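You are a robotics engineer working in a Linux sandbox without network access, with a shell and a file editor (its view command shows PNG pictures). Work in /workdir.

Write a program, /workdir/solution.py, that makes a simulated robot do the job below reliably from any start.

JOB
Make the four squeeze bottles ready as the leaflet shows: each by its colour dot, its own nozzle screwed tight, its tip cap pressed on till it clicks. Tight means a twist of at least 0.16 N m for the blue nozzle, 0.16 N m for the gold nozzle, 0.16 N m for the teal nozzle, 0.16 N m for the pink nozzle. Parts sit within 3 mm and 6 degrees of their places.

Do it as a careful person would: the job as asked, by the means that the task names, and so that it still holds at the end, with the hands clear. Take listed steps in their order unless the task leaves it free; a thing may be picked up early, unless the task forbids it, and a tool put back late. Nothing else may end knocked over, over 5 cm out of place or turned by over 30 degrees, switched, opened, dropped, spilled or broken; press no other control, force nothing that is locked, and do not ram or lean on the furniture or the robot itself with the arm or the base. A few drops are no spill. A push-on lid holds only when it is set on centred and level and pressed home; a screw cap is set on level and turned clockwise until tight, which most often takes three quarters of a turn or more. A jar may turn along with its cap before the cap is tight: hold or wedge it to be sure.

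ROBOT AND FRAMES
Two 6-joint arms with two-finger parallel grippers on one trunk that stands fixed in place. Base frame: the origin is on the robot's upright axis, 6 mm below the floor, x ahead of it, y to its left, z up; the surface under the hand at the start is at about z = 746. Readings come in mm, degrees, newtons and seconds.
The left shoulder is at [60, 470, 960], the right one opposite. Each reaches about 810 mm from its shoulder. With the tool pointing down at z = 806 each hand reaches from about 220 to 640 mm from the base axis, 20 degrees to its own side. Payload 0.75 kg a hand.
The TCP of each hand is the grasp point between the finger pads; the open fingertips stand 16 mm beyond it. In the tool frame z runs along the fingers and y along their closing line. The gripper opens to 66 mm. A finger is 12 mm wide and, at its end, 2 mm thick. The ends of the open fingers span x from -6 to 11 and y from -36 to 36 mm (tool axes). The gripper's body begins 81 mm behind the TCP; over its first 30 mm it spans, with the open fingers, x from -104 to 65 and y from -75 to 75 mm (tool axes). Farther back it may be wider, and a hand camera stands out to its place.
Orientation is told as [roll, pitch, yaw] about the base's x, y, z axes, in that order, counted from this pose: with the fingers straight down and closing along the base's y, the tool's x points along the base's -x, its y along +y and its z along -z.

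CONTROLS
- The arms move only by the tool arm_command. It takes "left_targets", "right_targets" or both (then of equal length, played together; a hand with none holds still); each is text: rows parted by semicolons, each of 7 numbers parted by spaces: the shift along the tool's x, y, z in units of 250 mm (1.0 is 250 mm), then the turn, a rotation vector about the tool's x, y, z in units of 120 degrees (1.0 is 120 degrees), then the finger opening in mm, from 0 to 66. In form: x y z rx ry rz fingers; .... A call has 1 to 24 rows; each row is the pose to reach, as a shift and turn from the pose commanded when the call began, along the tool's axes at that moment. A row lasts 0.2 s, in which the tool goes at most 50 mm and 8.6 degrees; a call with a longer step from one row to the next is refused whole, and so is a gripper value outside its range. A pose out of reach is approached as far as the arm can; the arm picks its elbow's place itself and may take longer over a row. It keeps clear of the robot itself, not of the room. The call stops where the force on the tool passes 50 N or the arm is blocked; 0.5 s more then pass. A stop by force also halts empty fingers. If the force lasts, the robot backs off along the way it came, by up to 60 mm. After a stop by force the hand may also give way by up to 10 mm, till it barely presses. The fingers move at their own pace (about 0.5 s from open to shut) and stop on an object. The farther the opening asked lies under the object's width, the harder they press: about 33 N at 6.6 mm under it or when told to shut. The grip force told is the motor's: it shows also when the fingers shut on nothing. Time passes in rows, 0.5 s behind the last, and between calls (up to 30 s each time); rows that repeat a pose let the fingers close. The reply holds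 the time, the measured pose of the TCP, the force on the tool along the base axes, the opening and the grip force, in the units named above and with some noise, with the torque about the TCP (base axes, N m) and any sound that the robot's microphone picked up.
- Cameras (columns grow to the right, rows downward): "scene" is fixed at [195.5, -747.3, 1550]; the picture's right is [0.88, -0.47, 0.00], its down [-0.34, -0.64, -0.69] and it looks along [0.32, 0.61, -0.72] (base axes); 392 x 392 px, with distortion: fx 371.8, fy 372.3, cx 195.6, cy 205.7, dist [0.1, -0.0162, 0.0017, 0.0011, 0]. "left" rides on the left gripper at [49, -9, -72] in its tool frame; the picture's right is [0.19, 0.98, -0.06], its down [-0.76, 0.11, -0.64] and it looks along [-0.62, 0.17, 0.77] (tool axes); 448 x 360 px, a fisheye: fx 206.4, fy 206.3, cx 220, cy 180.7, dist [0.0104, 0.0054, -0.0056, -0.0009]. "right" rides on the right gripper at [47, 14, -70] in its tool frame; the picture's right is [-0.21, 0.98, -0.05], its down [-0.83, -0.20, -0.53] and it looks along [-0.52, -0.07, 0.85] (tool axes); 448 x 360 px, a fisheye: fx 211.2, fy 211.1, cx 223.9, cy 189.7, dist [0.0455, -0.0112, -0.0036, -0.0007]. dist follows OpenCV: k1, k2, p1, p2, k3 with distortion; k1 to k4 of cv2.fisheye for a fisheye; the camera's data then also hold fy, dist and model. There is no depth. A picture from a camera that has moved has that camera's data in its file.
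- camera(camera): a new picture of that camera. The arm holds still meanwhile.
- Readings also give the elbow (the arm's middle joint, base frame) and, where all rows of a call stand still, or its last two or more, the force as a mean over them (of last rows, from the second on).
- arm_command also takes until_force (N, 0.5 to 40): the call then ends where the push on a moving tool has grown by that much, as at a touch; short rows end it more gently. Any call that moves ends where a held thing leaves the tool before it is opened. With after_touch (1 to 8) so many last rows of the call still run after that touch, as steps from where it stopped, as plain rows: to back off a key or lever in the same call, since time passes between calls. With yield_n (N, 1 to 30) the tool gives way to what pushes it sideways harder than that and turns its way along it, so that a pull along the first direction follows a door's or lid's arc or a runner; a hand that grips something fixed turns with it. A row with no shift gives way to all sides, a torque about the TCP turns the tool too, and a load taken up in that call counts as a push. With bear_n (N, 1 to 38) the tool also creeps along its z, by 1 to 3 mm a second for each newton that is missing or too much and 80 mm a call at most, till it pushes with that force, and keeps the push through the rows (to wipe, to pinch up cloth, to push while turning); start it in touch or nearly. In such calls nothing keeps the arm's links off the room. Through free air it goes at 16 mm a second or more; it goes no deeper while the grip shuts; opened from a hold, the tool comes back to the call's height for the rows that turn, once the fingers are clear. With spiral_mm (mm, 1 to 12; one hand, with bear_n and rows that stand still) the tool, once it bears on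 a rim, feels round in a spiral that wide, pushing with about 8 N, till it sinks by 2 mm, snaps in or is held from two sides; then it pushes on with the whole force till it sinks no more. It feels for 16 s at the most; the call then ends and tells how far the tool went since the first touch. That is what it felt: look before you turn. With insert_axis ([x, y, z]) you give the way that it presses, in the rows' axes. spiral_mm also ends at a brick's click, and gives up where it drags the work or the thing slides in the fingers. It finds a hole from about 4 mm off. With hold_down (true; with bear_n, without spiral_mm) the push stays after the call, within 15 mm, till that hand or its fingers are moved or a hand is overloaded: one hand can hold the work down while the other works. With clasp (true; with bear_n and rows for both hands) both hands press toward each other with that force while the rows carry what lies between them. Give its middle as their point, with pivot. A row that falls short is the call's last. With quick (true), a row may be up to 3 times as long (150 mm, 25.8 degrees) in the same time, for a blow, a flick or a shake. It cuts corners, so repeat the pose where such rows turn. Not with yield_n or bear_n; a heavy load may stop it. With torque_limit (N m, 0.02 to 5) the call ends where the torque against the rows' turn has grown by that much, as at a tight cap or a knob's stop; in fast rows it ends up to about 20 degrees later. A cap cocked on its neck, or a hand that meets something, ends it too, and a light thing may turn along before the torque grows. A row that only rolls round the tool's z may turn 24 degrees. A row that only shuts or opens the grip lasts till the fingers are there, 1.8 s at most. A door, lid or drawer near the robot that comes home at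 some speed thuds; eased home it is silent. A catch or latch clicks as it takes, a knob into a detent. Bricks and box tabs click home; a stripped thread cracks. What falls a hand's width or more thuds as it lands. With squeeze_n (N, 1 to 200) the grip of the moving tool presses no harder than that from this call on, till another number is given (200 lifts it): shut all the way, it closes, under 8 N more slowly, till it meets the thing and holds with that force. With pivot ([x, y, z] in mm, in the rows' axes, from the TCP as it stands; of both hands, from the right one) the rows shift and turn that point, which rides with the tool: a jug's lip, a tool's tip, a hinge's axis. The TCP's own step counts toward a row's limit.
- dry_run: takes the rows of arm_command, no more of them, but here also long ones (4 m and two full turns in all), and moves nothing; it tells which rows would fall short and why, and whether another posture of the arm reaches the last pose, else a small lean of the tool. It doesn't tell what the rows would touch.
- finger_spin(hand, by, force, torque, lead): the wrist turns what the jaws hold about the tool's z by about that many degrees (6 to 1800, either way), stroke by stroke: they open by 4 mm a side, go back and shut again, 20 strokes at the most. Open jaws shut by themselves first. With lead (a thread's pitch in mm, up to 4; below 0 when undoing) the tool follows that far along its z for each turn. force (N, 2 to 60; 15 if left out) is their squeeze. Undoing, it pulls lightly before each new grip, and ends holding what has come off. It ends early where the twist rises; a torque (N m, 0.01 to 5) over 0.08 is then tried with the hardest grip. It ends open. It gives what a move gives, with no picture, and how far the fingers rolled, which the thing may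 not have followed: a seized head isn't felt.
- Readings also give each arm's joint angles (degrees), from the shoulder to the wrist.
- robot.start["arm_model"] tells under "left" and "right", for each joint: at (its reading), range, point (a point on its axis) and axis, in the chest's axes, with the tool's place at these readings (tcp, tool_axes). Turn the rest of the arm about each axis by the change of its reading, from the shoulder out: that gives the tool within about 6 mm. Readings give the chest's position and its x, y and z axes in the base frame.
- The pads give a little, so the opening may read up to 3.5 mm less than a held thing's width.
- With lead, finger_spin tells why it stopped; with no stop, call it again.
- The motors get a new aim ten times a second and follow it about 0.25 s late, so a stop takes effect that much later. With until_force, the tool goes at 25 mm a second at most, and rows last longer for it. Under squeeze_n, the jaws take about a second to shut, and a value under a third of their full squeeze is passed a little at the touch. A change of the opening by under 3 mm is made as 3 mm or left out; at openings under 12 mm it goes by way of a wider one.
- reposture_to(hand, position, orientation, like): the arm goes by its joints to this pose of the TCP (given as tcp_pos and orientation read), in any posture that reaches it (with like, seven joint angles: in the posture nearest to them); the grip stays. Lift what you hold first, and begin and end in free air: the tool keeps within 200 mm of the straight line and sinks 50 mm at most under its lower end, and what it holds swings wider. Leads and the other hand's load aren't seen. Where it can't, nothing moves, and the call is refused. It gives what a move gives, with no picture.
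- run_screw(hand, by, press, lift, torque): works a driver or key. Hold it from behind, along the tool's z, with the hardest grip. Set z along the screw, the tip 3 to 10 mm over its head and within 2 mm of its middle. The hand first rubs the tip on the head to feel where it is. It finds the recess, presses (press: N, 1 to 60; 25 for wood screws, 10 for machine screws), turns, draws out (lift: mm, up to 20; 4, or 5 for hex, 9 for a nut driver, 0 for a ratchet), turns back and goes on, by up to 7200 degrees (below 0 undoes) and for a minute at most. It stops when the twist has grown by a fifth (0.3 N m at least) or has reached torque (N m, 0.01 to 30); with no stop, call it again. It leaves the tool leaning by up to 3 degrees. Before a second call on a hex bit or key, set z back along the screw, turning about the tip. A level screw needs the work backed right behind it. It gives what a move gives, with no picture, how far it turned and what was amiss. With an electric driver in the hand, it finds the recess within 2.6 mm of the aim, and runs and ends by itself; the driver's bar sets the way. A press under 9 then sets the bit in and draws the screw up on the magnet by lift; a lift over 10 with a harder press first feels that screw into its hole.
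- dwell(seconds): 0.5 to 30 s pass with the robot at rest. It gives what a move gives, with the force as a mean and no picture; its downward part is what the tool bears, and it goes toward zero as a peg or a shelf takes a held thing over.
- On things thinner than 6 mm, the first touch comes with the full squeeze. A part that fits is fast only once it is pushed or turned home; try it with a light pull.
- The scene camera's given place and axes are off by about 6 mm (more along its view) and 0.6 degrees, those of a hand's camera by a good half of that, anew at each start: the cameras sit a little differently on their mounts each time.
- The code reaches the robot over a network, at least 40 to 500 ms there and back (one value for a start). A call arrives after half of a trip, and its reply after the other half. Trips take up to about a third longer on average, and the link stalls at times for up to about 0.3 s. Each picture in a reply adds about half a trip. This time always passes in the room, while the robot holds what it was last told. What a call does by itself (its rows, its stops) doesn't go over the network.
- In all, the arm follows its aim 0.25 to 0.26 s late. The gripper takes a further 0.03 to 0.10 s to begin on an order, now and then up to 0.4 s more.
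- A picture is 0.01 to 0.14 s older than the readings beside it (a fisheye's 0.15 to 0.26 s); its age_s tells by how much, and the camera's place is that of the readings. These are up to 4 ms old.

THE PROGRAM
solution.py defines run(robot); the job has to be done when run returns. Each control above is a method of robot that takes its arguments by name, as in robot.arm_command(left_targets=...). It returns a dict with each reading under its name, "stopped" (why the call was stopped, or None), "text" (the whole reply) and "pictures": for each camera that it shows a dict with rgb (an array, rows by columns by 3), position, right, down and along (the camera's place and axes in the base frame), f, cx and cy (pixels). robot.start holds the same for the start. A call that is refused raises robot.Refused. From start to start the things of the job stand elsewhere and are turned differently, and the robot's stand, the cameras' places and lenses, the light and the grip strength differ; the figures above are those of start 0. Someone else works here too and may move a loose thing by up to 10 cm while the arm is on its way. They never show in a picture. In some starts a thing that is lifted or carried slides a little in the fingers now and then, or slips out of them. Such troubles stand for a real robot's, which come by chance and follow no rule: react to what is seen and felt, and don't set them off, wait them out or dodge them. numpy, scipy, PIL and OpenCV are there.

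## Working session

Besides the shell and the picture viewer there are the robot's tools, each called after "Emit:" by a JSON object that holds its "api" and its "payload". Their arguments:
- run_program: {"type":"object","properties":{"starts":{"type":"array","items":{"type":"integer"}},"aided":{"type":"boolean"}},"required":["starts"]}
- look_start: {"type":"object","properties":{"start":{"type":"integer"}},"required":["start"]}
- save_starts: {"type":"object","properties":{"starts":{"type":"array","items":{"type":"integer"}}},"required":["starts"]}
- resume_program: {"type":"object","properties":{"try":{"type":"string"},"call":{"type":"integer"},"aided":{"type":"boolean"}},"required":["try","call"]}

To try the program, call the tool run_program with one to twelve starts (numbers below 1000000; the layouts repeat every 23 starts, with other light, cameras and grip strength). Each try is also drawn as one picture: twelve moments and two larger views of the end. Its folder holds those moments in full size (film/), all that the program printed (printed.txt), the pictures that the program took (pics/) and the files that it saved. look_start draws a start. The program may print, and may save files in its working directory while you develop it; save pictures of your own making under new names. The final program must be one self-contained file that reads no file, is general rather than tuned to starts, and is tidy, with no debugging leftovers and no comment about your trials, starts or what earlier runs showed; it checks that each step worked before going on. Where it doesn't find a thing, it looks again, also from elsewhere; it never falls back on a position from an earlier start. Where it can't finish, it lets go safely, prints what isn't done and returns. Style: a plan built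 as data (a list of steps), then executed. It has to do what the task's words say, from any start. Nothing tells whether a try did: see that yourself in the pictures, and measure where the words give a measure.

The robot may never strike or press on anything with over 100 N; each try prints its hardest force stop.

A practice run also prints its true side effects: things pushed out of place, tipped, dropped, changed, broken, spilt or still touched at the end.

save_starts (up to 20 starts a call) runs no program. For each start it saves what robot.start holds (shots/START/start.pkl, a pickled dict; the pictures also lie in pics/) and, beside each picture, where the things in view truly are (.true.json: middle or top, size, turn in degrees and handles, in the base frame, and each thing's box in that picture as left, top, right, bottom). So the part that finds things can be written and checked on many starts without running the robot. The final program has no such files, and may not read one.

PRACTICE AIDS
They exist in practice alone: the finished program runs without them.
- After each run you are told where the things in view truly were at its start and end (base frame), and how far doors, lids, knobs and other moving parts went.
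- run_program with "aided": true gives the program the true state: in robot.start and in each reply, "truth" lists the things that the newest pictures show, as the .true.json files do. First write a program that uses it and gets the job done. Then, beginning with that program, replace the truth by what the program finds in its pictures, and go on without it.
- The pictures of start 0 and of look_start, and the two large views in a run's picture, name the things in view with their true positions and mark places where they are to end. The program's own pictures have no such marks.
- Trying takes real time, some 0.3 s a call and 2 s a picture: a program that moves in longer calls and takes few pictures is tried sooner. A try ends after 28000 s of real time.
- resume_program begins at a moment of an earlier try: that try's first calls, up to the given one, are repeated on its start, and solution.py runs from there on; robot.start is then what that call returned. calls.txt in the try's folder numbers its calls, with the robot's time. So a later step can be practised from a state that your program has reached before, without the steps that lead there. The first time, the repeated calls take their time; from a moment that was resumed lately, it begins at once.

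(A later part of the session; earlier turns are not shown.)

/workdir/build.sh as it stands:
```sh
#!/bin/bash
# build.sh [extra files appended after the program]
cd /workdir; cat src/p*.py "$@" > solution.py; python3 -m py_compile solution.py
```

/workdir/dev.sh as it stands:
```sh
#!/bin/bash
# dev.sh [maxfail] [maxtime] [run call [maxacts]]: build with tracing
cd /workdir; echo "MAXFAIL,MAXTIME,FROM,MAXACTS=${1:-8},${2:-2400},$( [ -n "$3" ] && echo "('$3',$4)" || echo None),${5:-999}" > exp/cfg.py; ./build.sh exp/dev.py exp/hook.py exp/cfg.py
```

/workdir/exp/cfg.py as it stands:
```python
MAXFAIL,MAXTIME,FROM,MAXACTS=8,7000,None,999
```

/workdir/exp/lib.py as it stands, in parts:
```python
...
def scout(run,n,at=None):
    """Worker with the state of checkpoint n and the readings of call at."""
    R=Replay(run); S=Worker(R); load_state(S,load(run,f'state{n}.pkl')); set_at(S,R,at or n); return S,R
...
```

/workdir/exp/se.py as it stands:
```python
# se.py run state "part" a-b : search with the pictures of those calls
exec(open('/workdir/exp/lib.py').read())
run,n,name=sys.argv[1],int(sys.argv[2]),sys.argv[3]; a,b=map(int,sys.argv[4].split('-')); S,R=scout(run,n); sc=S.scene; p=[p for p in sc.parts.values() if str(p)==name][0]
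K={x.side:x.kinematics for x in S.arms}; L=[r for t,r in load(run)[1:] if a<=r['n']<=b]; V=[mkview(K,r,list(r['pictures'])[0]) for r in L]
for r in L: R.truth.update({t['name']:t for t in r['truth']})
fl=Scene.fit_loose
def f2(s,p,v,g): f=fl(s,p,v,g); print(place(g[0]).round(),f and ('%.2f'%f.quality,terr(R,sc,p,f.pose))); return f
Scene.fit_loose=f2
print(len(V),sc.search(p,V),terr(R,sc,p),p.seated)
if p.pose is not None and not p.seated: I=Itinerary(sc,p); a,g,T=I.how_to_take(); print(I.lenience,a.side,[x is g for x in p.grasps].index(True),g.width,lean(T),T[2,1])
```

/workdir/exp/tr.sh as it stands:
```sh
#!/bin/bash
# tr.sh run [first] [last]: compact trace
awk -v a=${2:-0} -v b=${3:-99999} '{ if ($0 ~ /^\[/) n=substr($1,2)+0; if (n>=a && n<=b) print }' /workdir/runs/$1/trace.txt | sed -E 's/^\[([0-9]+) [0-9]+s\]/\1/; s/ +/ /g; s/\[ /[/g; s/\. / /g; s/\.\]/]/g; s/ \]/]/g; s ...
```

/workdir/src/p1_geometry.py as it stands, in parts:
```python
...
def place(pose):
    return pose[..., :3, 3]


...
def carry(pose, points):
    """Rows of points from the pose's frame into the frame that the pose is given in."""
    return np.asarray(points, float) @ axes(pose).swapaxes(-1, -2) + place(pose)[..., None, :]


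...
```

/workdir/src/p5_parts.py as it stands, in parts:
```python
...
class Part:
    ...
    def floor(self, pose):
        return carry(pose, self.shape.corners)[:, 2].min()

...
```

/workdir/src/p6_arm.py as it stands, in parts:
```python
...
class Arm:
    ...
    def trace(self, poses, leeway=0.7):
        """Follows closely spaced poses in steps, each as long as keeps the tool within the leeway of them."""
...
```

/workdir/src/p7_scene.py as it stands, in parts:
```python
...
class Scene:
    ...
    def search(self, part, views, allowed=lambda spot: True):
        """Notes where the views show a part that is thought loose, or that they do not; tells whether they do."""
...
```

View /workdir/v/a.png

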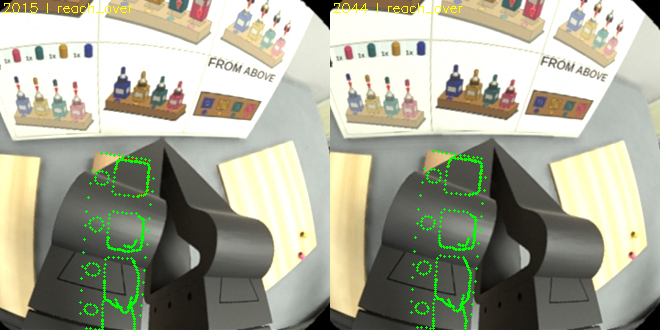

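```bash
cd /workdir/exp && python3 se.py 044_start6 227 "pink tip cap" 20-227 2>&1 | cut -c1-150 | head -30; python3 - <<'E'
exec(open('lib.py').read())
S,R=scout('044_start6',227); sc=S.scene
print(carry(sc.holder.pose,sc.holder.shape.dots), sc.dots, place(sc.parts[Cap,'pink'].pose), sc.parts[Cap,'pink'].floor(sc.parts[Cap,'pink'].pose)-sc.table)
E
python3 sv.py 044_start6 "pink tip cap" > /dev/null
```

```text
[ 409. -401.  746.] None
[ 508. -364.  746.] None
[493. 233. 746.] None
[505. 259. 750.] None
[477. 224. 746.] None
[414.  19. 780.] None
[600. -20. 780.] ('0.49', '[189 383  31] l45/90')
[601. -19. 773.] ('0.53', '[186 379  38] l43/90')
46 True [186 379  38] l43/90 False
4.5 right 32 12.34579187509535 116.83236405703586 8.378240220457641e-17
[[415.06  19.72 774.1 ]
 [476.8    6.39 774.1 ]
 [538.54  -6.94 774.1 ]
 [600.28 -20.26 774.1 ]] ('blue', 'gold', 'teal', 'pink') [597.54 -23.27 780.08] 32.77691461962797
```

View /workdir/v/a.png

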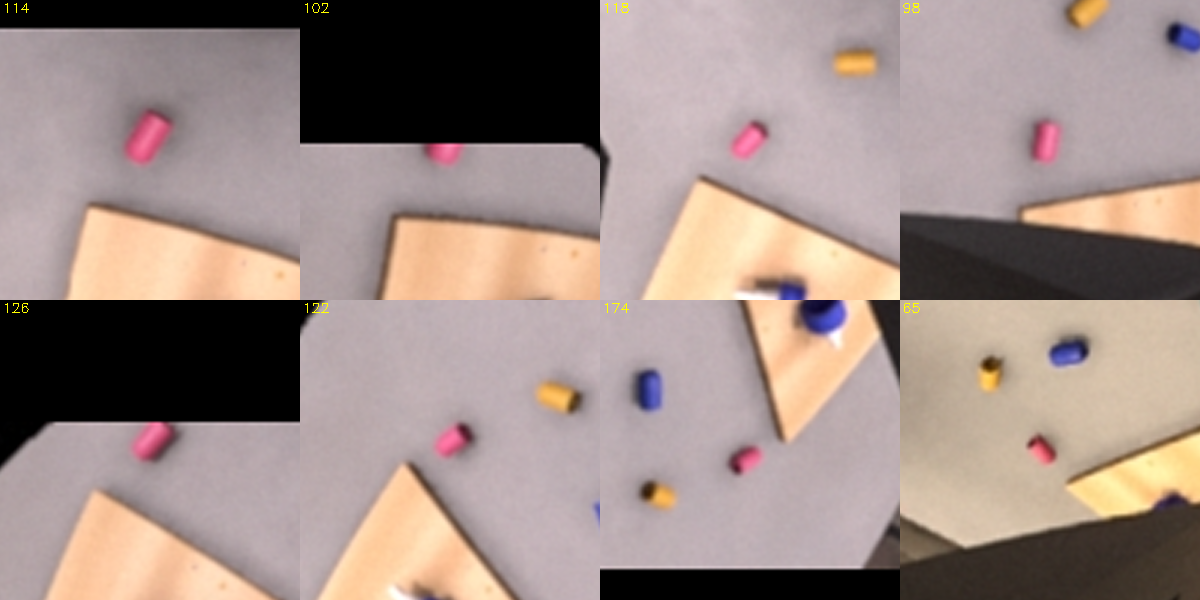

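```bash
cd /workdir/exp && python3 sv.py 044_start6 "pink tip cap" | head -6 | cut -c1-150; python3 - <<'E'
import re,glob,numpy as np
Z=[];I=[]
for f in sorted(glob.glob('/workdir/runs/0[34]*/trace.txt')):
    s=open(f).read()
    m=re.search(r'survey ->(.*)',s)
    if m:
        e=np.array([[float(x) for x in t.split()] for t in re.findall(r"'\[([-\d ]+)\] l",m.group(1))])
        if len(e):
            ok=np.abs(e[:,:2]).max(1)<12; Z+=list(e[ok,2]); 
            if (~ok).any() or len(e)<12: print(f.split('/')[3],len(e),e[~ok].tolist())
    for t in re.findall(r"inspect -> +\[([-\d ]+)\] l",s):
        e=[float(x) for x in t.split()]
        if max(map(abs,e[:2]))<12: I.append(e[2])
print(np.unique(Z,return_counts=True)); print(np.unique(I,return_counts=True))
E
```

```text
[415.0, -400.0, 739.0] 90 735.8227482033863
[ 409. -401.  746.] -> [ 411. -401.  738.] l78 q0.58/178 fl-6 [114, 118, 98, 126]
[ 409. -401.  746.] -> [ 411. -400.  737.] l102 q0.51/178 fl-7 [114, 118, 98, 126]
[ 409. -401.  746.] -> [ 410. -401.  740.] l49 q0.67/157 fl-7 [114, 118, 98, 126]
[ 409. -401.  746.] -> [ 411. -401.  738.] l80 q0.52/178 fl-5 [114, 118, 98, 126]
[505. 259. 750.] -> [505. 259. 750.] l0 q0.00/75 fl4 [41, 45]
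038_start10 11 []
038_start11 10 []
038_start19 11 []
038_start20 11 []
038_start21 11 []
038_start6 9 []
038_start9 11 []
044_start6 12 [[0.0, 23.0, 6.0], [186.0, 379.0, 38.0]]
(array([-10.,  -8.,  -6.,  -5.,  -4.,  -3.,  -2.,  -1.,   0.,   1.,   2.,
         3.,   4.,   5.]), array([  1,   2,   3,   5,  25,  35,  67, 105, 119,  53,  15,   9,   4,
         1]))
(array([-5., -4., -3., -2., -1.,  0.,  1.,  2.,  3.]), array([  1,   6,  28,  71,  85, 173,  88,  24,   6]))
```

```bash
cd /workdir/exp && python3 - <<'E'
import re,glob,numpy as np
n=0
for f in sorted(glob.glob('/workdir/runs/04*/trace.txt')+glob.glob('/workdir/runs/038*/trace.txt')):
    last=''
    for l in open(f):
        if ' mount ' in l: last=l.split('mount')[1].strip()
        m=re.search(r"\[(\d+) .*inspect -> +\[([-\d ]+)\] l(\d+)/(\d+)",l)
        if m:
            n+=1; a,b=int(m.group(3)),int(m.group(4))
            if abs(a-b)>6: print(f.split('/')[3],m.group(1),last,m.group(2),a,b)
print(n)
E
grep -h Setback ../runs/04[34]*/trace.txt | sed -E 's/(pink|blue|gold|teal)//' | sort | uniq -c; ./tr.sh 044_start6 2198 2300 | grep -v "fit check_grip" | head -30
```

```text
038_start6 401 pink nozzle -2  0 -5 98 90
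044_start6 2003 pink tip cap 191 382  32 49 90
044_start6 2039 pink tip cap 190 383  32 50 90
044_start6 2075 pink tip cap 191 385  30 128 90
044_start6 2432 pink tip cap 191 385  30 130 90
044_start6 2470 pink tip cap 191 383  30 131 90
044_start6 2508 pink tip cap 190 384  31 128 90
044_start6 2546 pink tip cap 190 383  31 129 90
447
      1 Setback: stopped (left hand): the held thing left the tool; the commanded pose is now the measured one
      2 Setback: the  bottle does not go in
      1 Setback: the  bottle has slipped out of the fingers
      1 Setback: the  nozzle does not go in
      1 Setback: the  nozzle has not got to its place
      1 Setback: the  nozzle has not stayed in its place
      7 Setback: the  nozzle is not to be seen
      9 Setback: the  pocket is not where it was
      1 Setback: the  tip cap has moved
      3 Setback: the  tip cap has not clicked
     11 Setback: there is no clear way for the left arm
      7 Setback: there is no clear way for the right arm
     16 Setback: there is no way to handle the  nozzle
      7 Setback: there is no way to handle the  tip cap
2198 fit fit_holder q0.67/608 [-0.3 -0.2 0.8 0.2 0 0.2]
2198 fit review q0.89/81 [-0.2 0 0.3]
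2198 review -> 1 ('[-1 0 0] l0/0', True, 0, ([0., 0., 0]))
2198 mount gold tip cap
2215 inspect -> [-3 2 -2] l90/90
2215 pick_up R gold tip cap pitch50/w12 [359 -360 748] t39
2220 fit reach_over q0.00/47 [0 0 0]
Setback: the gold tip cap has moved
2220 recover
2220 find_holder
2239 fit fit_holder q0.61/1836 [-0.4 -0.2 1.3 0 -0.1 0.2]
2239 mount gold tip cap
2256 find gold tip cap 
2290 inspect -> [-2 1 -2] l90/90
2290 pick_up R gold tip cap pitch60/w12 [417 -333 750] t29
2295 fit reach_over q0.78/47 [0.1 -0.1 0]
```

```bash
cd /workdir && ./dev.sh 8 7000 && rm -rf runs/0[0-2]*/log.pkl 2>/dev/null; (while true; do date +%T; free -m | sed -n 2p; ps -eo rss,cmd --sort=-rss | sed -n 2,3p | cut -c1-80; sleep 60; done > /tmp/mem.log 2>&1 &) ; echo ok
```

```text
ok
```

Emit:
{"api": "run_program", "payload": {"starts": [47,48,50,52,53,54,55,58,60,62,63,66], "aided": true}}

```text
start 47: the program ran to its end; ended at 3386 s after 2544 calls; force stops 0; side effects: none; picture: runs/045_start47/film.png
truly, at the start (base frame, mm): squeeze bottle holder middle [510.0, 148.0, 764.0], turned -45.0 degrees; blue squeeze bottle middle [342.0, 368.0, 800.0], turned 28.0 degrees; gold squeeze bottle middle [380.0, 545.0, 800.0], turned 100.0 degrees; teal squeeze bottle middle [547.0, 465.0, 800.0], turned 165.0 degrees; pink squeeze bottle middle [553.0, 555.0, 800.0], turned 147.0 degrees; blue nozzle middle [710.0, -226.0, 768.0], turned -102.0 degrees; gold nozzle middle [608.0, -155.0, 768.0], turned 27.0 degrees; teal nozzle middle [635.0, -50.0, 768.0], turned 6.0 degrees; pink nozzle middle [655.0, -132.0, 768.0], turned -108.0 degrees; blue tip cap middle [495.0, -213.0, 760.0], turned 149.0 degrees; gold tip cap middle [448.0, -141.0, 760.0],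 turned -3.0 degrees; teal tip cap middle [421.0, -76.0, 760.0], turned -120.0 degrees; pink tip cap middle [443.0, -262.0, 760.0], turned 62.0 degrees; bottle board middle [493.0, 451.0, 749.0], turned -94.0 degrees
truly, at the end (base frame, mm): squeeze bottle holder middle [510.0, 147.0, 764.0], turned -45.0 degrees; blue squeeze bottle middle [450.0, 218.0, 802.0], turned 44.0 degrees; gold squeeze bottle middle [493.0, 175.0, 802.0], turned 44.0 degrees; teal squeeze bottle middle [537.0, 131.0, 802.0], turned 43.0 degrees; pink squeeze bottle middle [580.0, 87.0, 802.0], turned 44.0 degrees; blue nozzle middle [450.0, 218.0, 855.0], turned -98.0 degrees; gold nozzle middle [493.0, 175.0, 855.0], turned -75.0 degrees; teal nozzle middle [537.0, 131.0, 855.0], turned -53.0 degrees; pink nozzle middle [580.0, 87.0, 855.0], turned -16.0 degrees; blue tip cap middle [450.0, 218.0, 873.0], turned -16.0 degrees; gold tip cap middle [493.0, 175.0, 873.0], turned -106.0 degrees; teal tip cap middle [537.0, 131.0, 873.0], turned -155.0 degrees; pink tip cap middle [580.0, 87.0, 873.0], turned -146.0 degrees; bottle board middle [493.0, 451.0, 749.0], turned -94.0 degrees
Setback: the pink tip cap does not go in
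All four bottles are ready.
[2544 2525s] cpu 107

start 48: the program ran to its end; ended at 2853 s after 2048 calls; force stops 0; side effects: none; picture: runs/045_start48/film.png
truly, at the start (base frame, mm): squeeze bottle holder middle [520.0, -14.0, 752.0], turned 88.0 degrees; blue squeeze bottle middle [464.0, 302.0, 789.0], turned 100.0 degrees; gold squeeze bottle middle [371.0, 326.0, 789.0], turned 86.0 degrees; teal squeeze bottle middle [451.0, 91.0, 752.0], turned 180.0 degrees; pink squeeze bottle middle [566.0, 195.0, 789.0], turned -53.0 degrees; blue nozzle middle [679.0, -427.0, 747.0], turned 62.0 degrees; gold nozzle middle [695.0, -220.0, 755.0], turned 137.0 degrees; teal nozzle middle [701.0, -288.0, 755.0], turned -167.0 degrees; pink nozzle middle [595.0, -275.0, 755.0], turned -63.0 degrees; blue tip cap middle [295.0, -201.0, 739.0], turned -57.0 degrees; gold tip cap middle [515.0, -376.0, 747.0], turned 62.0 degrees; teal tip cap middle [440.0, -199.0, 747.0], turned -50.0 degrees; pink tip cap middle [299.0, -277.0, 739.0], turned 138.0 degrees; bottle board middle [500.0, 292.0, 736.0], turned -89.0 degrees
truly, at the end (base frame, mm): squeeze bottle holder middle [520.0, -14.0, 752.0], turned 88.0 degrees; blue squeeze bottle middle [509.0, -111.0, 792.0], turned -93.0 degrees; gold squeeze bottle middle [511.0, -46.0, 792.0], turned 87.0 degrees; teal squeeze bottle middle [513.0, 18.0, 792.0], turned -94.0 degrees; pink squeeze bottle middle [515.0, 84.0, 792.0], turned -94.0 degrees; blue nozzle middle [509.0, -111.0, 849.0], turned -44.0 degrees; gold nozzle middle [511.0, -46.0, 849.0], turned -100.0 degrees; teal nozzle middle [513.0, 18.0, 849.0], turned -114.0 degrees; pink nozzle middle [515.0, 84.0, 849.0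], turned -117.0 degrees; blue tip cap middle [509.0, -111.0, 868.0], turned -91.0 degrees; gold tip cap middle [511.0, -46.0, 868.0], turned 179.0 degrees; teal tip cap middle [513.0, 18.0, 868.0], turned -161.0 degrees; pink tip cap middle [515.0, 84.0, 868.0], turned -150.0 degrees; bottle board middle [500.0, 292.0, 736.0], turned -89.0 degrees; nozzle board middle [578.0, -300.0, 736.0], turned -86.0 degrees
All four bottles are ready.
[2048 2076s] cpu 78

start 50: the program ran to its end; ended at 3240 s after 2660 calls; force stops 0; side effects: none; picture: runs/045_start50/film.png
truly, at the start (base frame, mm): squeeze bottle holder middle [597.0, 154.0, 754.0], turned -73.0 degrees; blue squeeze bottle middle [434.0, 605.0, 791.0], turned 50.0 degrees; gold squeeze bottle middle [535.0, 401.0, 791.0], turned -37.0 degrees; teal squeeze bottle middle [435.0, 447.0, 791.0], turned -13.0 degrees; pink squeeze bottle middle [633.0, 544.0, 791.0], turned 134.0 degrees; blue nozzle middle [582.0, -73.0, 757.0], turned 149.0 degrees; gold nozzle middle [587.0, -251.0, 757.0], turned -136.0 degrees; teal nozzle middle [645.0, -24.0, 757.0], turned 140.0 degrees; pink nozzle middle [525.0, -92.0, 757.0], turned 134.0 degrees; blue tip cap middle [436.0, -171.0, 749.0], turned -103.0 degrees; gold tip cap middle [306.0, -191.0, 740.0], turned 68.0 degrees; teal tip cap middle [440.0, -31.0, 749.0], turned -103.0 degrees; pink tip cap middle [455.0, -94.0, 749.0], turned -114.0 degrees; nozzle board middle [535.0, -136.0, 738.0], turned -92.0 degrees
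truly, at the end (base frame, mm): squeeze bottle holder middle [597.0, 154.0, 754.0], turned -73.0 degrees; blue squeeze bottle middle [575.0, 250.0, 794.0], turned -164.0 degrees; gold squeeze bottle middle [595.0, 187.0, 794.0], turned -165.0 degrees; teal squeeze bottle middle [614.0, 125.0, 794.0], turned -164.0 degrees; pink squeeze bottle middle [634.0, 63.0, 794.0], turned 106.0 degrees; blue nozzle middle [575.0, 250.0, 851.0], turned 139.0 degrees; gold nozzle middle [595.0, 187.0, 851.0], turned 37.0 degrees; teal nozzle middle [614.0, 125.0, 851.0], turned -124.0 degrees; pink nozzle middle [634.0, 63.0, 851.0], turned 173.0 degrees; blue tip cap middle [575.0, 250.0, 870.0], turned -50.0 degrees; gold tip cap middle [595.0, 187.0, 870.0], turned -78.0 degrees; teal tip cap middle [614.0, 125.0, 870.0], turned -37.0 degrees; pink tip cap middle [634.0, 63.0, 870.0], turned -159.0 degrees; bottle board middle [536.0, 484.0, 738.0], turned -103.0 degrees
All four bottles are ready.
[2660 2451s] cpu 99

start 52: the program ran to its end; ended at 3055 s after 2312 calls; force stops 0; side effects: none; picture: runs/045_start52/film.png
truly, at the start (base frame, mm): squeeze bottle holder middle [517.0, 30.0, 752.0], turned -12.0 degrees; blue squeeze bottle middle [486.0, 240.0, 789.0], turned -40.0 degrees; gold squeeze bottle middle [456.0, 361.0, 789.0], turned -173.0 degrees; teal squeeze bottle middle [579.0, 353.0, 789.0], turned -155.0 degrees; pink squeeze bottle middle [555.0, 222.0, 789.0], turned 38.0 degrees; blue nozzle middle [511.0, -377.0, 756.0], turned -99.0 degrees; gold nozzle middle [650.0, -200.0, 743.0], turned 158.0 degrees; teal nozzle middle [626.0, -360.0, 756.0], turned 122.0 degrees; pink nozzle middle [605.0, -430.0,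 756.0], turned -148.0 degrees; blue tip cap middle [401.0, -292.0, 739.0], turned 52.0 degrees; gold tip cap middle [362.0, -351.0, 739.0], turned -77.0 degrees; teal tip cap middle [443.0, -197.0, 739.0], turned -44.0 degrees; pink tip cap middle [415.0, -400.0, 739.0], turned -33.0 degrees; nozzle board middle [611.0, -356.0, 737.0], turned -109.0 degrees
truly, at the end (base frame, mm): squeeze bottle holder middle [518.0, 30.0, 752.0], turned -12.0 degrees; blue squeeze bottle middle [427.0, 57.0, 791.0], turned -14.0 degrees; gold squeeze bottle middle [488.0, 44.0, 791.0], turned 77.0 degrees; teal squeeze bottle middle [551.0, 31.0, 791.0], turned -103.0 degrees; pink squeeze bottle middle [612.0, 18.0, 791.0], turned -14.0 degrees; blue nozzle middle [427.0, 57.0, 846.0], turned 140.0 degrees; gold nozzle middle [488.0, 44.0, 846.0], turned -45.0 degrees; teal nozzle middle [551.0, 31.0, 846.0], turned -146.0 degrees; pink nozzle middle [612.0, 18.0, 846.0], turned 180.0 degrees; blue tip cap middle [427.0, 57.0, 864.0], turned -160.0 degrees; gold tip cap middle [488.0, 44.0, 864.0], turned -159.0 degrees; teal tip cap middle [551.0, 31.0, 864.0], turned -110.0 degrees; pink tip cap middle [612.0, 18.0, 864.0], turned -131.0 degrees; bottle board middle [557.0, 268.0, 737.0], turned -85.0 degrees; nozzle board middle [611.0, -356.0, 737.0], turned -109.0 degrees
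All four bottles are ready.
[2312 2232s] cpu 69

start 53: the program ran to its end; ended at 3016 s after 2033 calls; force stops 0; side effects: none; picture: runs/045_start53/film.png
truly, at the start (base frame, mm): squeeze bottle holder middle [505.0, -150.0, 762.0], turned 11.0 degrees; blue squeeze bottle middle [555.0, 295.0, 797.0], turned 8.0 degrees; gold squeeze bottle middle [571.0, 228.0, 797.0], turned -8.0 degrees; teal squeeze bottle middle [341.0, 89.0, 789.0], turned -129.0 degrees; pink squeeze bottle middle [420.0, 231.0, 797.0], turned -104.0 degrees; blue nozzle middle [480.0, -399.0, 765.0], turned -90.0 degrees; gold nozzle middle [615.0, -328.0, 765.0], turned -16.0 degrees; teal nozzle middle [602.0, -437.0, 765.0], turned -148.0 degrees; pink nozzle middle [576.0, -387.0, 765.0], turned -37.0 degrees; blue tip cap middle [251.0, -302.0, 749.0], turned 70.0 degrees; gold tip cap middle [413.0, -445.0, 758.0], turned 94.0 degrees; teal tip cap middle [422.0, -275.0, 758.0], turned -111.0 degrees; pink tip cap middle [318.0, -380.0, 749.0], turned -117.0 degrees; nozzle board middle [484.0, -398.0, 747.0], turned -92.0 degrees; bottle board middle [541.0, 185.0, 747.0], turned -92.0 degrees
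truly, at the end (base frame, mm): squeeze bottle holder middle [507.0, -145.0, 762.0], turned 8.0 degrees; blue squeeze bottle middle [414.0, -150.0, 800.0], turned -84.0 degrees; gold squeeze bottle middle [475.0, -141.0, 800.0], turned 97.0 degrees; teal squeeze bottle middle [537.0, -133.0, 800.0], turned -174.0 degrees; pink squeeze bottle middle [598.0, -124.0, 800.0], turned -174.0 degrees; blue nozzle middle [414.0, -150.0, 854.0], turned 37.0 degrees; gold nozzle middle [475.0, -141.0, 854.0], turned 117.0 degrees; teal nozzle middle [537.0, -133.0, 854.0], turned 117.0 degrees; pink nozzle middle [598.0, -124.0, 854.0], turned 105.0 degrees; blue tip cap middle [414.0, -150.0, 873.0], turned -180.0 degrees; gold tip cap middle [475.0, -141.0, 873.0], turned -107.0 degrees; teal tip cap middle [537.0, -133.0, 873.0], turned -76.0 degrees; pink tip cap middle [598.0, -124.0, 873.0], turned -109.0 degrees; nozzle board middle [484.0, -398.0, 747.0], turned -92.0 degrees; bottle board middle [541.0, 185.0, 747.0], turned -92.0 degrees
All four bottles are ready.
[2033 2192s] cpu 76

start 54: the program ran to its end; ended at 2651 s after 1984 calls; force stops 0; side effects: none; picture: runs/045_start54/film.png
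truly, at the start (base frame, mm): squeeze bottle holder middle [487.0, -2.0, 765.0], turned 78.0 degrees; blue squeeze bottle middle [601.0, 192.0, 803.0], turned -123.0 degrees; gold squeeze bottle middle [457.0, 384.0, 793.0], turned 133.0 degrees; teal squeeze bottle middle [730.0, 369.0, 803.0], turned 126.0 degrees; pink squeeze bottle middle [489.0, 273.0, 803.0], turned -107.0 degrees; blue nozzle middle [591.0, -301.0, 770.0], turned -65.0 degrees; gold nozzle middle [543.0, -214.0, 770.0], turned -65.0 degrees; teal nozzle middle [428.0, -234.0, 770.0], turned 176.0 degrees; pink nozzle middle [539.0, -415.0, 770.0], turned -52.0 degrees; blue tip cap middle [344.0, -211.0, 752.0], turned -93.0 degrees; gold tip cap middle [407.0, -275.0, 762.0], turned -127.0 degrees; teal tip cap middle [303.0, -152.0, 752.0], turned -32.0 degrees; pink tip cap middle [385.0, -329.0, 762.0], turned -15.0 degrees; nozzle board middle [490.0, -292.0, 751.0], turned -99.0 degrees; bottle board middle [623.0, 301.0, 751.0], turned -115.0 degrees
truly, at the end (base frame, mm): squeeze bottle holder middle [487.0, -1.0, 765.0], turned 75.0 degrees; blue squeeze bottle middle [455.0, -92.0, 805.0], turned -107.0 degrees; gold squeeze bottle middle [472.0, -30.0, 805.0], turned -16.0 degrees; teal squeeze bottle middle [488.0, 32.0, 805.0], turned 73.0 degrees; pink squeeze bottle middle [504.0, 93.0, 805.0], turned 164.0 degrees; blue nozzle middle [455.0, -92.0, 860.0], turned -132.0 degrees; gold nozzle middle [472.0, -30.0, 860.0], turned -132.0 degrees; teal nozzle middle [488.0, 32.0, 860.0], turned -125.0 degrees; pink nozzle middle [504.0, 93.0, 860.0], turned -130.0 degrees; blue tip cap middle [455.0, -92.0, 879.0], turned -180.0 degrees; gold tip cap middle [472.0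, -30.0, 879.0], turned -179.0 degrees; teal tip cap middle [488.0, 32.0, 879.0], turned -162.0 degrees; pink tip cap middle [504.0, 93.0, 879.0], turned -152.0 degrees; nozzle board middle [490.0, -292.0, 751.0], turned -99.0 degrees; bottle board middle [623.0, 301.0, 751.0], turned -115.0 degrees
All four bottles are ready.
[1984 1961s] cpu 78

start 55: the program ran to its end; ended at 5208 s after 3473 calls; force stops 0; side effects: none; picture: runs/045_start55/film.png
truly, at the start (base frame, mm): squeeze bottle holder middle [624.0, 87.0, 760.0], turned -116.0 degrees; blue squeeze bottle middle [696.0, 341.0, 798.0], turned -151.0 degrees; gold squeeze bottle middle [360.0, 348.0, 788.0], turned 25.0 degrees; teal squeeze bottle middle [435.0, 317.0, 788.0], turned 70.0 degrees; pink squeeze bottle middle [618.0, 360.0, 798.0], turned -25.0 degrees; blue nozzle middle [628.0, -353.0, 755.0], turned 68.0 degrees; gold nozzle middle [637.0, -275.0, 764.0], turned 78.0 degrees; teal nozzle middle [646.0, -86.0, 764.0], turned 148.0 degrees; pink nozzle middle [547.0, -292.0, 764.0], turned 33.0 degrees; blue tip cap middle [406.0, -133.0, 756.0], turned 71.0 degrees; gold tip cap middle [308.0, -291.0, 746.0], turned 12.0 degrees; teal tip cap middle [421.0, -189.0, 756.0], turned -170.0 degrees; pink tip cap middle [471.0, -302.0, 756.0], turned -93.0 degrees; nozzle board middle [562.0, -224.0, 745.0], turned -79.0 degrees
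truly, at the end (base frame, mm): squeeze bottle holder middle [624.0, 87.0, 760.0], turned -116.0 degrees; blue squeeze bottle middle [674.0, 172.0, 800.0], turned 153.0 degrees; gold squeeze bottle middle [645.0, 113.0, 800.0], turned -28.0 degrees; teal squeeze bottle middle [617.0, 55.0, 800.0], turned 154.0 degrees; pink squeeze bottle middle [702.0, -41.0, 764.0], turned -119.0 degrees; blue nozzle middle [674.0, 172.0, 857.0], turned 133.0 degrees; gold nozzle middle [645.0, 113.0, 857.0], turned 126.0 degrees; teal nozzle middle [617.0, 55.0, 857.0], turned -163.0 degrees; pink nozzle middle [729.0, 8.0, 755.0], turned -33.0 degrees; blue tip cap middle [674.0, 172.0, 877.0], turned -155.0 degrees; gold tip cap middle [645.0, 113.0, 877.0], turned -96.0 degrees; teal tip cap middle [617.0, 55.0, 877.0], turned -132.0 degrees; pink tip cap middle [738.0, 25.0, 752.0], turned -58.0 degrees; nozzle board middle [565.0, -226.0, 745.0], turned -78.0 degrees; bottle rack leaflet middle [877.0, 58.0, 875.0], turned -96.0 degrees
Setback: the pink tip cap has not clicked
Setback: there is no way to handle the pink tip cap
Setback: there is no way to handle the pink tip cap
Setback: there is no way to handle the pink tip cap
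Setback: there is no way to handle the pink tip cap
Setback: there is no way to handle the pink tip cap
Setback: there is no way to handle the pink tip cap
Setback: there is no way to handle the pink tip cap
[3473 3504s] cpu 154

start 58: the program ran to its end; ended at 2717 s after 2234 calls; force stops 0; side effects: none; picture: runs/045_start58/film.png
truly, at the start (base frame, mm): squeeze bottle holder middle [532.0, 27.0, 763.0], turned 123.0 degrees; blue squeeze bottle middle [641.0, 309.0, 800.0], turned -171.0 degrees; gold squeeze bottle middle [514.0, 327.0, 800.0], turned -156.0 degrees; teal squeeze bottle middle [441.0, 238.0, 791.0], turned -174.0 degrees; pink squeeze bottle middle [416.0, 464.0, 800.0], turned 15.0 degrees; blue nozzle middle [497.0, -161.0, 767.0], turned -25.0 degrees; gold nozzle middle [630.0, -214.0, 767.0], turned 118.0 degrees; teal nozzle middle [548.0, -331.0, 767.0], turned -141.0 degrees; pink nozzle middle [506.0, -261.0, 767.0], turned 9.0 degrees; blue tip cap middle [366.0, -195.0, 759.0], turned 150.0 degrees; gold tip cap middle [371.0, -351.0, 759.0], turned 63.0 degrees; teal tip cap middle [425.0, -108.0, 750.0], turned 4.0 degrees; pink tip cap middle [253.0, -183.0, 750.0], turned -155.0 degrees; nozzle board middle [506.0, -243.0, 748.0], turned -92.0 degrees; bottle board middle [530.0, 373.0, 748.0], turned -93.0 degrees
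truly, at the end (base frame, mm): squeeze bottle holder middle [534.0, 27.0, 763.0], turned 123.0 degrees; blue squeeze bottle middle [578.0, -57.0, 803.0], turned 120.0 degrees; gold squeeze bottle middle [544.0, -4.0, 803.0], turned -150.0 degrees; teal squeeze bottle middle [510.0, 49.0, 803.0], turned -149.0 degrees; pink squeeze bottle middle [476.0, 103.0, 803.0], turned -59.0 degrees; blue nozzle middle [578.0, -57.0, 858.0], turned -85.0 degrees; gold nozzle middle [544.0, -4.0, 858.0], turned -100.0 degrees; teal nozzle middle [510.0, 49.0, 858.0], turned -158.0 degrees; pink nozzle middle [476.0, 103.0, 858.0], turned -125.0 degrees; blue tip cap middle [578.0, -57.0, 876.0], turned -122.0 degrees; gold tip cap middle [544.0, -4.0, 876.0], turned -122.0 degrees; teal tip cap middle [510.0, 49.0, 876.0], turned -166.0 degrees; pink tip cap middle [476.0, 103.0, 876.0], turned -161.0 degrees; bottle board middle [530.0, 373.0, 748.0], turned -93.0 degrees; nozzle board middle [507.0, -243.0, 748.0], turned -92.0 degrees
All four bottles are ready.
[2234 2089s] cpu 78

start 60: the program ran to its end; ended at 3628 s after 2775 calls; force stops 0; side effects: none; picture: runs/045_start60/film.png
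truly, at the start (base frame, mm): squeeze bottle holder middle [512.0, -97.0, 755.0], turned 180.0 degrees; blue squeeze bottle middle [576.0, 126.0, 792.0], turned 21.0 degrees; gold squeeze bottle middle [390.0, 193.0, 792.0], turned -124.0 degrees; teal squeeze bottle middle [525.0, 262.0, 792.0], turned -14.0 degrees; pink squeeze bottle middle [368.0, 307.0, 792.0], turned -69.0 degrees; blue nozzle middle [596.0, -441.0, 766.0], turned 153.0 degrees; gold nozzle middle [677.0, -246.0, 759.0], turned 58.0 degrees; teal nozzle middle [660.0, -387.0, 759.0], turned -164.0 degrees; pink nozzle middle [576.0, -323.0, 759.0], turned 106.0 degrees; blue tip cap middle [469.0, -300.0, 751.0], turned 169.0 degrees; gold tip cap middle [489.0, -514.0, 742.0], turned 176.0 degrees; teal tip cap middle [394.0, -363.0, 751.0], turned -57.0 degrees; pink tip cap middle [303.0, -269.0, 742.0], turned -90.0 degrees; nozzle board middle [534.0, -363.0, 740.0], turned -95.0 degrees; bottle board middle [526.0, 232.0, 740.0], turned -79.0 degrees
truly, at the end (base frame, mm): squeeze bottle holder middle [513.0, -96.0, 755.0], turned 179.0 degrees; blue squeeze bottle middle [610.0, -105.0, 795.0], turned 88.0 degrees; gold squeeze bottle middle [546.0, -104.0, 795.0], turned 87.0 degrees; teal squeeze bottle middle [481.0, -103.0, 795.0], turned -93.0 degrees; pink squeeze bottle middle [417.0, -102.0, 795.0], turned 177.0 degrees; blue nozzle middle [610.0, -105.0, 850.0], turned 111.0 degrees; gold nozzle middle [546.0, -104.0, 850.0], turned 144.0 degrees; teal nozzle middle [481.0, -103.0, 850.0], turned 117.0 degrees; pink nozzle middle [417.0, -102.0, 850.0], turned -136.0 degrees; blue tip cap middle [610.0, -105.0, 870.0], turned 176.0 degrees; gold tip cap middle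 [546.0, -104.0, 869.0], turned -120.0 degrees; teal tip cap middle [481.0, -103.0, 869.0], turned -167.0 degrees; pink tip cap middle [417.0, -102.0, 870.0], turned 179.0 degrees; nozzle board middle [531.0, -362.0, 740.0], turned -95.0 degrees; bottle board middle [526.0, 232.0, 740.0], turned -79.0 degrees
Setback: stopped (left hand): the held thing left the tool; the commanded pose is now the measured one
Setback: the blue bottle has slipped out of the fingers
Setback: stopped (right hand): the held thing left the tool; the commanded pose is now the measured one
Setback: the teal bottle has slipped out of the fingers
Setback: stopped (left hand): the held thing left the tool; the commanded pose is now the measured one
Setback: the teal bottle has slipped out of the fingers
All four bottles are ready.
[2775 2545s] cpu 93

start 62: the program ran to its end; ended at 3561 s after 2672 calls; force stops 0; side effects: none; picture: runs/045_start62/film.png
truly, at the start (base frame, mm): squeeze bottle holder middle [542.0, 33.0, 750.0], turned -34.0 degrees; blue squeeze bottle middle [718.0, 371.0, 787.0], turned 73.0 degrees; gold squeeze bottle middle [506.0, 312.0, 787.0], turned 122.0 degrees; teal squeeze bottle middle [607.0, 273.0, 787.0], turned 87.0 degrees; pink squeeze bottle middle [532.0, 378.0, 787.0], turned -88.0 degrees; blue nozzle middle [563.0, -206.0, 755.0], turned -135.0 degrees; gold nozzle middle [550.0, -287.0, 755.0], turned 89.0 degrees; teal nozzle middle [482.0, -206.0, 755.0], turned 117.0 degrees; pink nozzle middle [638.0, -207.0, 755.0], turned -47.0 degrees; blue tip cap middle [369.0, -236.0, 747.0], turned -144.0 degrees; gold tip cap middle [399.0, -173.0, 747.0], turned -151.0 degrees; teal tip cap middle [441.0, -52.0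, 738.0], turned 67.0 degrees; pink tip cap middle [274.0, -101.0, 738.0], turned 119.0 degrees; nozzle board middle [501.0, -241.0, 736.0], turned -112.0 degrees
truly, at the end (base frame, mm): squeeze bottle holder middle [563.0, 49.0, 750.0], turned -75.0 degrees; blue squeeze bottle middle [545.0, 141.0, 789.0], turned -75.0 degrees; gold squeeze bottle middle [562.0, 81.0, 789.0], turned 15.0 degrees; teal squeeze bottle middle [578.0, 21.0, 789.0], turned 105.0 degrees; pink squeeze bottle middle [595.0, -40.0, 789.0], turned -76.0 degrees; blue nozzle middle [545.0, 141.0, 844.0], turned 38.0 degrees; gold nozzle middle [562.0, 81.0, 844.0], turned -98.0 degrees; teal nozzle middle [578.0, 21.0, 844.0], turned -123.0 degrees; pink nozzle middle [595.0, -40.0, 844.0], turned 28.0 degrees; blue tip cap middle [545.0, 141.0, 862.0], turned 175.0 degrees; gold tip cap middle [562.0, 81.0, 862.0], turned -150.0 degrees; teal tip cap middle [578.0, 21.0, 862.0], turned 150.0 degrees; pink tip cap middle [595.0, -40.0, 862.0], turned -163.0 degrees; nozzle board middle [501.0, -241.0, 736.0], turned -112.0 degrees; bottle board middle [631.0, 311.0, 736.0], turned -106.0 degrees
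Setback: the teal nozzle has not come tight
All four bottles are ready.
[2672 2505s] cpu 90

start 63: the program ran to its end; ended at 2824 s after 2278 calls; force stops 0; side effects: none; picture: runs/045_start63/film.png
truly, at the start (base frame, mm): squeeze bottle holder middle [506.0, -75.0, 758.0], turned 11.0 degrees; blue squeeze bottle middle [636.0, 86.0, 795.0], turned 57.0 degrees; gold squeeze bottle middle [645.0, 216.0, 795.0], turned -29.0 degrees; teal squeeze bottle middle [436.0, 209.0, 786.0], turned -93.0 degrees; pink squeeze bottle middle [536.0, 325.0, 795.0], turned 87.0 degrees; blue nozzle middle [599.0, -496.0, 762.0], turned 113.0 degrees; gold nozzle middle [580.0, -276.0, 762.0], turned -140.0 degrees; teal nozzle middle [483.0, -329.0, 762.0], turned -174.0 degrees; pink nozzle middle [608.0, -392.0, 762.0], turned -176.0 degrees; blue tip cap middle [415.0, -317.0, 754.0], turned 52.0 degrees; gold tip cap middle [430.0, -445.0, 754.0], turned 54.0 degrees; teal tip cap middle [419.0, -264.0, 754.0], turned 33.0 degrees; pink tip cap middle [307.0, -301.0, 745.0], turned -72.0 degrees; nozzle board middle [523.0, -361.0, 743.0], turned -104.0 degrees; bottle board middle [602.0, 192.0, 743.0], turned -109.0 degrees
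truly, at the end (base frame, mm): squeeze bottle holder middle [505.0, -75.0, 758.0], turned 11.0 degrees; blue squeeze bottle middle [410.0, -87.0, 798.0], turned 11.0 degrees; gold squeeze bottle middle [473.0, -74.0, 798.0], turned -80.0 degrees; teal squeeze bottle middle [535.0, -61.0, 798.0], turned -81.0 degrees; pink squeeze bottle middle [598.0, -48.0, 798.0], turned 9.0 degrees; blue nozzle middle [410.0, -87.0, 854.0], turned 134.0 degrees; gold nozzle middle [473.0, -74.0, 854.0], turned 130.0 degrees; teal nozzle middle [535.0, -61.0, 854.0], turned 115.0 degrees; pink nozzle middle [598.0, -48.0, 854.0], turned -176.0 degrees; blue tip cap middle [410.0, -87.0, 873.0], turned 174.0 degrees; gold tip cap middle [473.0, -74.0, 873.0], turned 138.0 degrees; teal tip cap middle [535.0, -61.0, 873.0], turned -113.0 degrees; pink tip cap middle [598.0, -48.0, 873.0], turned -176.0 degrees; nozzle board middle [523.0, -361.0, 743.0], turned -104.0 degrees
Setback: the pink pocket is not where it was
All four bottles are ready.
[2278 2130s] cpu 75

start 66: the program ran to its end; ended at 2740 s after 2249 calls; force stops 0; side effects: none; picture: runs/045_start66/film.png
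truly, at the start (base frame, mm): squeeze bottle holder middle [525.0, 68.0, 764.0], turned 169.0 degrees; blue squeeze bottle middle [464.0, 352.0, 801.0], turned -113.0 degrees; gold squeeze bottle middle [405.0, 231.0, 801.0], turned -69.0 degrees; teal squeeze bottle middle [570.0, 286.0, 801.0], turned 110.0 degrees; pink squeeze bottle middle [547.0, 399.0, 801.0], turned -14.0 degrees; blue nozzle middle [673.0, -390.0, 768.0], turned -102.0 degrees; gold nozzle middle [602.0, -158.0, 768.0], turned -55.0 degrees; teal nozzle middle [684.0, -214.0, 765.0], turned 24.0 degrees; pink nozzle middle [508.0, -242.0, 768.0], turned 145.0 degrees; blue tip cap middle [431.0, -243.0, 760.0], turned 172.0 degrees; gold tip cap middle [454.0, -371.0, 760.0], turned 143.0 degrees; teal tip cap middle [321.0, -205.0, 750.0], turned -99.0 degrees; pink tip cap middle [403.0, -358.0, 760.0], turned 122.0 degrees; nozzle board middle [522.0, -287.0, 749.0], turned -78.0 degrees; bottle board middle [532.0, 328.0, 749.0], turned -97.0 degrees
truly, at the end (base frame, mm): squeeze bottle holder middle [525.0, 68.0, 764.0], turned 169.0 degrees; blue squeeze bottle middle [619.0, 43.0, 803.0], turned -103.0 degrees; gold squeeze bottle middle [556.0, 55.0, 803.0], turned -103.0 degrees; teal squeeze bottle middle [492.0, 66.0, 803.0], turned 78.0 degrees; pink squeeze bottle middle [429.0, 78.0, 803.0], turned -103.0 degrees; blue nozzle middle [619.0, 43.0, 859.0], turned 146.0 degrees; gold nozzle middle [556.0, 55.0, 859.0], turned 163.0 degrees; teal nozzle middle [492.0, 66.0, 859.0], turned -10.0 degrees; pink nozzle middle [429.0, 78.0, 859.0], turned 116.0 degrees; blue tip cap middle [619.0, 43.0, 878.0], turned -136.0 degrees; gold tip cap middle [556.0, 55.0, 878.0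], turned -108.0 degrees; teal tip cap middle [492.0, 66.0, 878.0], turned -152.0 degrees; pink tip cap middle [429.0, 78.0, 878.0], turned -75.0 degrees; bottle board middle [532.0, 328.0, 749.0], turned -97.0 degrees; nozzle board middle [522.0, -287.0, 749.0], turned -78.0 degrees
All four bottles are ready.
[2249 2072s] cpu 69
```

```bash
cd /workdir/exp && grep Mem /tmp/mem.log | awk '{print $3}' | sort -n | tail -1; grep -n "pink tip cap" ../runs/045_start55/trace.txt | head -3 | cut -c1-100; ./tr.sh 045_start55 | grep -v "fit check_grip" | awk '/mount pink tip cap/{p=1} p' | head -48
```

```text
3313
626:[2505 2497s] mount pink tip cap
628:[2522 2514s] pick_up R pink tip cap pitch50/w12 [ 473 -310  769] t39
663:[2575 2567s] click pink tip cap
2505 mount pink tip cap
2522 inspect -> [0 -1 1] l90/90
2522 pick_up R pink tip cap pitch50/w12 [473 -310 769] t39
2527 fit reach_over q0.87/49 [-0.3 -0.7 0 -0.1 0 0]
2532 close_on -> w-0.5 [1.2 -0.6 0.1 0 -0.3 -0.1]
2536 check_grip -> ('[0 -2 2] l90/90', ([2.3, 0 , 13.2]))
2536 set_in_place R [586 -10 889] t49
2546 check_grip -> ('[-1 -1 0] l0/0', ([2.4, 0.1, 13.3]))
2546 fit fit_holder q0.75/327 [-1.4 -1.5 0.8 -0.1 0 -0.2]
2546 fit fit_stack q0.68/105 [0.2 0.5 0.9]
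2560 lower -> 1.62 [-0.1 0.2 1.6 0.1 0.1 -0.1]
2563 fit release q0.73/49 [0 -0.1 -0.3 0.2 -0.5 -0.2]
2563 fit release q0.22/49 [-4.5 3.2 -1.7 -1.7 -0.5 0]
2563 fit release q0.12/49 [0.6 -0.6 -0.5 1.5 -2.3 0.1]
2575 fit fit_holder q0.70/692 [-0.2 1 0.6 -0.2 0 0.1]
2575 fit review q0.73/98 [-2 0 2.9 0 0 0.1]
2575 review -> 1 ('[0 -1 -2] l0/0', False, 0, ([0., 0., 0]))
2575 click pink tip cap
2582 fit fit_holder q0.73/452 [0.7 -0.5 1.1 -0.2 -0.1 -0.2]
2582 fit fit_stack q0.61/101 [0.4 0.9 1.3]
2597 lower -> 2.84 [-0.2 0.7 2.8 0.2 -0.3 0.2]
2611 HEARD snap [11.6, 8.6, 34.7]
2613 press -> snap
2626 fit fit_holder q0.46/726 [0.2 0.3 0.1 -0.1 -0.2 0]
2626 fit review q0.04/98 [0.2 -0.2 2.3]
2626 review -> 0 ('NONE', True, 0, False)
Setback: the pink tip cap has not clicked
2626 recover
2626 find_holder
2649 fit fit_holder q0.54/1932 [0 0.1 0.8 0 -0.4 0]
2649 mount pink tip cap
2660 fit fit_holder q0.48/757 [-0.2 0.1 0.3 0 -0.2 0]
2660 fit review q0.05/91 [0 0.9 -1.1]
2660 review -> 0 ('NONE', True, 0, False)
2660 find pink tip cap 
2678 find pink tip cap 
2699 find pink tip cap 
2719 find pink tip cap 
2739 inspect -> [2 -1 2] l90/99
Setback: there is no way to handle the pink tip cap
2739 recover
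2739 find_holder
2757 fit fit_holder q0.52/2062 [0.4 0.6 0.9 0 -0.3 0]
2757 mount pink tip cap
2757 find pink tip cap 
2775 find pink tip cap 
2795 find pink tip cap 
2815 inspect -> [1 -1 3] l90/99
```

```bash
cd /workdir/exp && ./tr.sh 045_start62 | grep -v "fit " | awk '/tighten teal/{p=1} p' | head -62 | cut -c1-170
```

```text
1206 tighten teal nozzle
1242 rehearse -> ('L', 'pitch40/w28', 80, '12 7 -2 4 6 13')
1245 close_on -> w-0.8 [0.4 -0.5 0.1 0.1 -0.1 0.2]
1254 turn -> 0 26:0 53:6 80:1 turned 80 true -2 holder [554 45] -45.0
1264 close_on -> w-1.2 [1.1 -0.9 0.2 0.1 -0.2 0.1]
1273 turn -> 0 26:0 53:5 80:1 turned 160 true -78 holder [554 44] -45.0
1283 close_on -> w-0.8 [0.7 0 0.1 0.2 0.1 0.1]
1292 turn -> 0 26:3 53:3 80:5 turned 239 true -156 holder [554 44] -45.0
1302 close_on -> w-1.0 [0.5 0.1 0.2 0.1 0 0.1]
1311 turn -> 0 26:1 53:5 80:2 turned 320 true -232 holder [554 44] -45.0
1321 close_on -> w-1.0 [0.5 -0.3 0.3 0.2 -0.1 0.2]
1330 turn -> 0 26:1 53:5 80:1 turned 400 true -310 holder [553 45] -45.0
1340 close_on -> w-0.8 [1.1 -0.9 0.1 0 -0.4 0.1]
1349 turn -> 0 26:2 53:7 80:2 turned 480 true -27 holder [553 45] -45.0
1359 close_on -> w-1.0 [0.5 -0.1 0.2 0.1 0.2 0.1]
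1373 turn -> 0 11:0 22:6 34:2 45:1 57:7 68:4 80:2 turned 560 true -104 holder [553 45] -45.0
1385 close_on -> w-0.8 [0.2 0 0.4 -0.1 -0.1 -0.3]
1402 turn -> 0 11:6 22:2 34:5 45:2 57:10 57:7! 68:6 80:4 turned 640 true -179 holder [553 45] -45.0
1412 close_on -> w-1.2 [0.5 -0.5 0.3 0.1 -0.2 0.2]
1421 turn -> 1 11:2 22:0 34:13 34:11! turned 674 true -211 holder [553 45] -45.0
1427 close_on -> w-1.4 [0.5 0 0.3 0.1 0 0]
1454 turn -> 0 4:12 8:22 12:19 16:26 16:19! 20:27 20:23! 24:24 24:22! 28:28 28:23! 32:29 32:19! 36:35 36:24! turned 710 true -229 holder [559 51] -62.0
1472 find_holder
1500 review -> 1 ('[0 0 -2] l0/0', np.False_, 710, ([0., 0., 0]))
Setback: the teal nozzle has not come tight
1500 recover
1500 find_holder
1518 mount teal nozzle
1518 tighten teal nozzle
1549 rehearse -> ('L', 'pitch40/w28', 80, '11 8 -3 8 9 16')
1552 close_on -> w-1.0 [0 -0.1 0.4 -0.1 0 0]
1557 turn -> 1 36:17! 11:28 11:26! turned 721 true -229 holder [562 51] -68.0
1565 close_on -> w-1.0 [-0.6 -0.7 0 0.1 0 0]
1569 turn -> 1 4:35 4:25! turned 725 true -229 holder [564 51] -70.0
1582 find_holder
1614 review -> 1 ('[0 -1 -2] l0/0', np.True_, 725, ([0., 0., 0]))
1614 mount gold nozzle
1631 inspect -> [2 0 -1] l90/90
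1631 pick_up R gold nozzle pitch70/w28 [549 -292 762] t19
1643 close_on -> w-0.8 [0.4 0.1 -0.2 -0.1 -0.2 0.1]
1646 check_grip -> ('[1 -1 -1] l90/90', ([2.2, 0.2, 8.5]))
1646 set_in_place R [551 82 842] t69
1654 check_grip -> ('[-1 -1 0] l1/1', ([2.2, 0.1, 8.6]))
1664 lower -> 0.35 [-0.1 -0.1 0.3 0 0 0.1]
1671 press -> 
1684 review -> 1 ('[-1 -1 -1] l0/0', False, 0, ([0., 0., 0]))
1684 tighten gold nozzle
1716 rehearse -> ('L', 'pitch30/w28', 100, '9 5 0 1 7 6 7 9')
1725 close_on -> w-1.2 [0.1 -0.2 -4.3 0.3 0 -0.1]
1734 turn -> 0 33:3 66:1 100:5 turned 100 true 92 holder [564 50] -70.0
1744 close_on -> w-1.2 [0.1 -0.4 0.2 -0.1 0 -0.1]
1753 turn -> 0 33:7 66:1 100:7 turned 200 true -4 holder [564 50] -70.0
1771 close_on -> w-0.8 [0.2 -0.5 -0.4 -0.1 -0.1 -0.1]
1780 turn -> 0 33:6 66:3 100:0 turned 300 true -103 holder [564 50] -70.0
1798 close_on -> w-0.8 [0 -1.1 -1.9 0.4 -0.1 0]
1807 turn -> 0 33:3 66:0 100:5 turned 399 true 156 holder [564 50] -70.0
1817 close_on -> w-1.2 [0.3 0.2 0.7 -0.2 0 -0.1]
1826 turn -> 0 33:3 66:0 100:4 turned 499 true 59 holder [565 50] -70.0
1842 close_on -> w-0.8 [0 0.8 -0.3 0.2 -0.1 0]
1851 turn -> 0 11:0 22:4 33:1 44:1 55:0 66:-3 77:6 88:3 100:0 turned 599 true -40 holder [565 50] -70.0
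1865 close_on -> w-0.8 [-0.4 0.6 2.2 0 0 0.3]
1874 turn -> 1 11:1 22:2 33:5 44:2 55:3 66:20 66:20! turned 666 true -103 holder [566 50] -71.0
```

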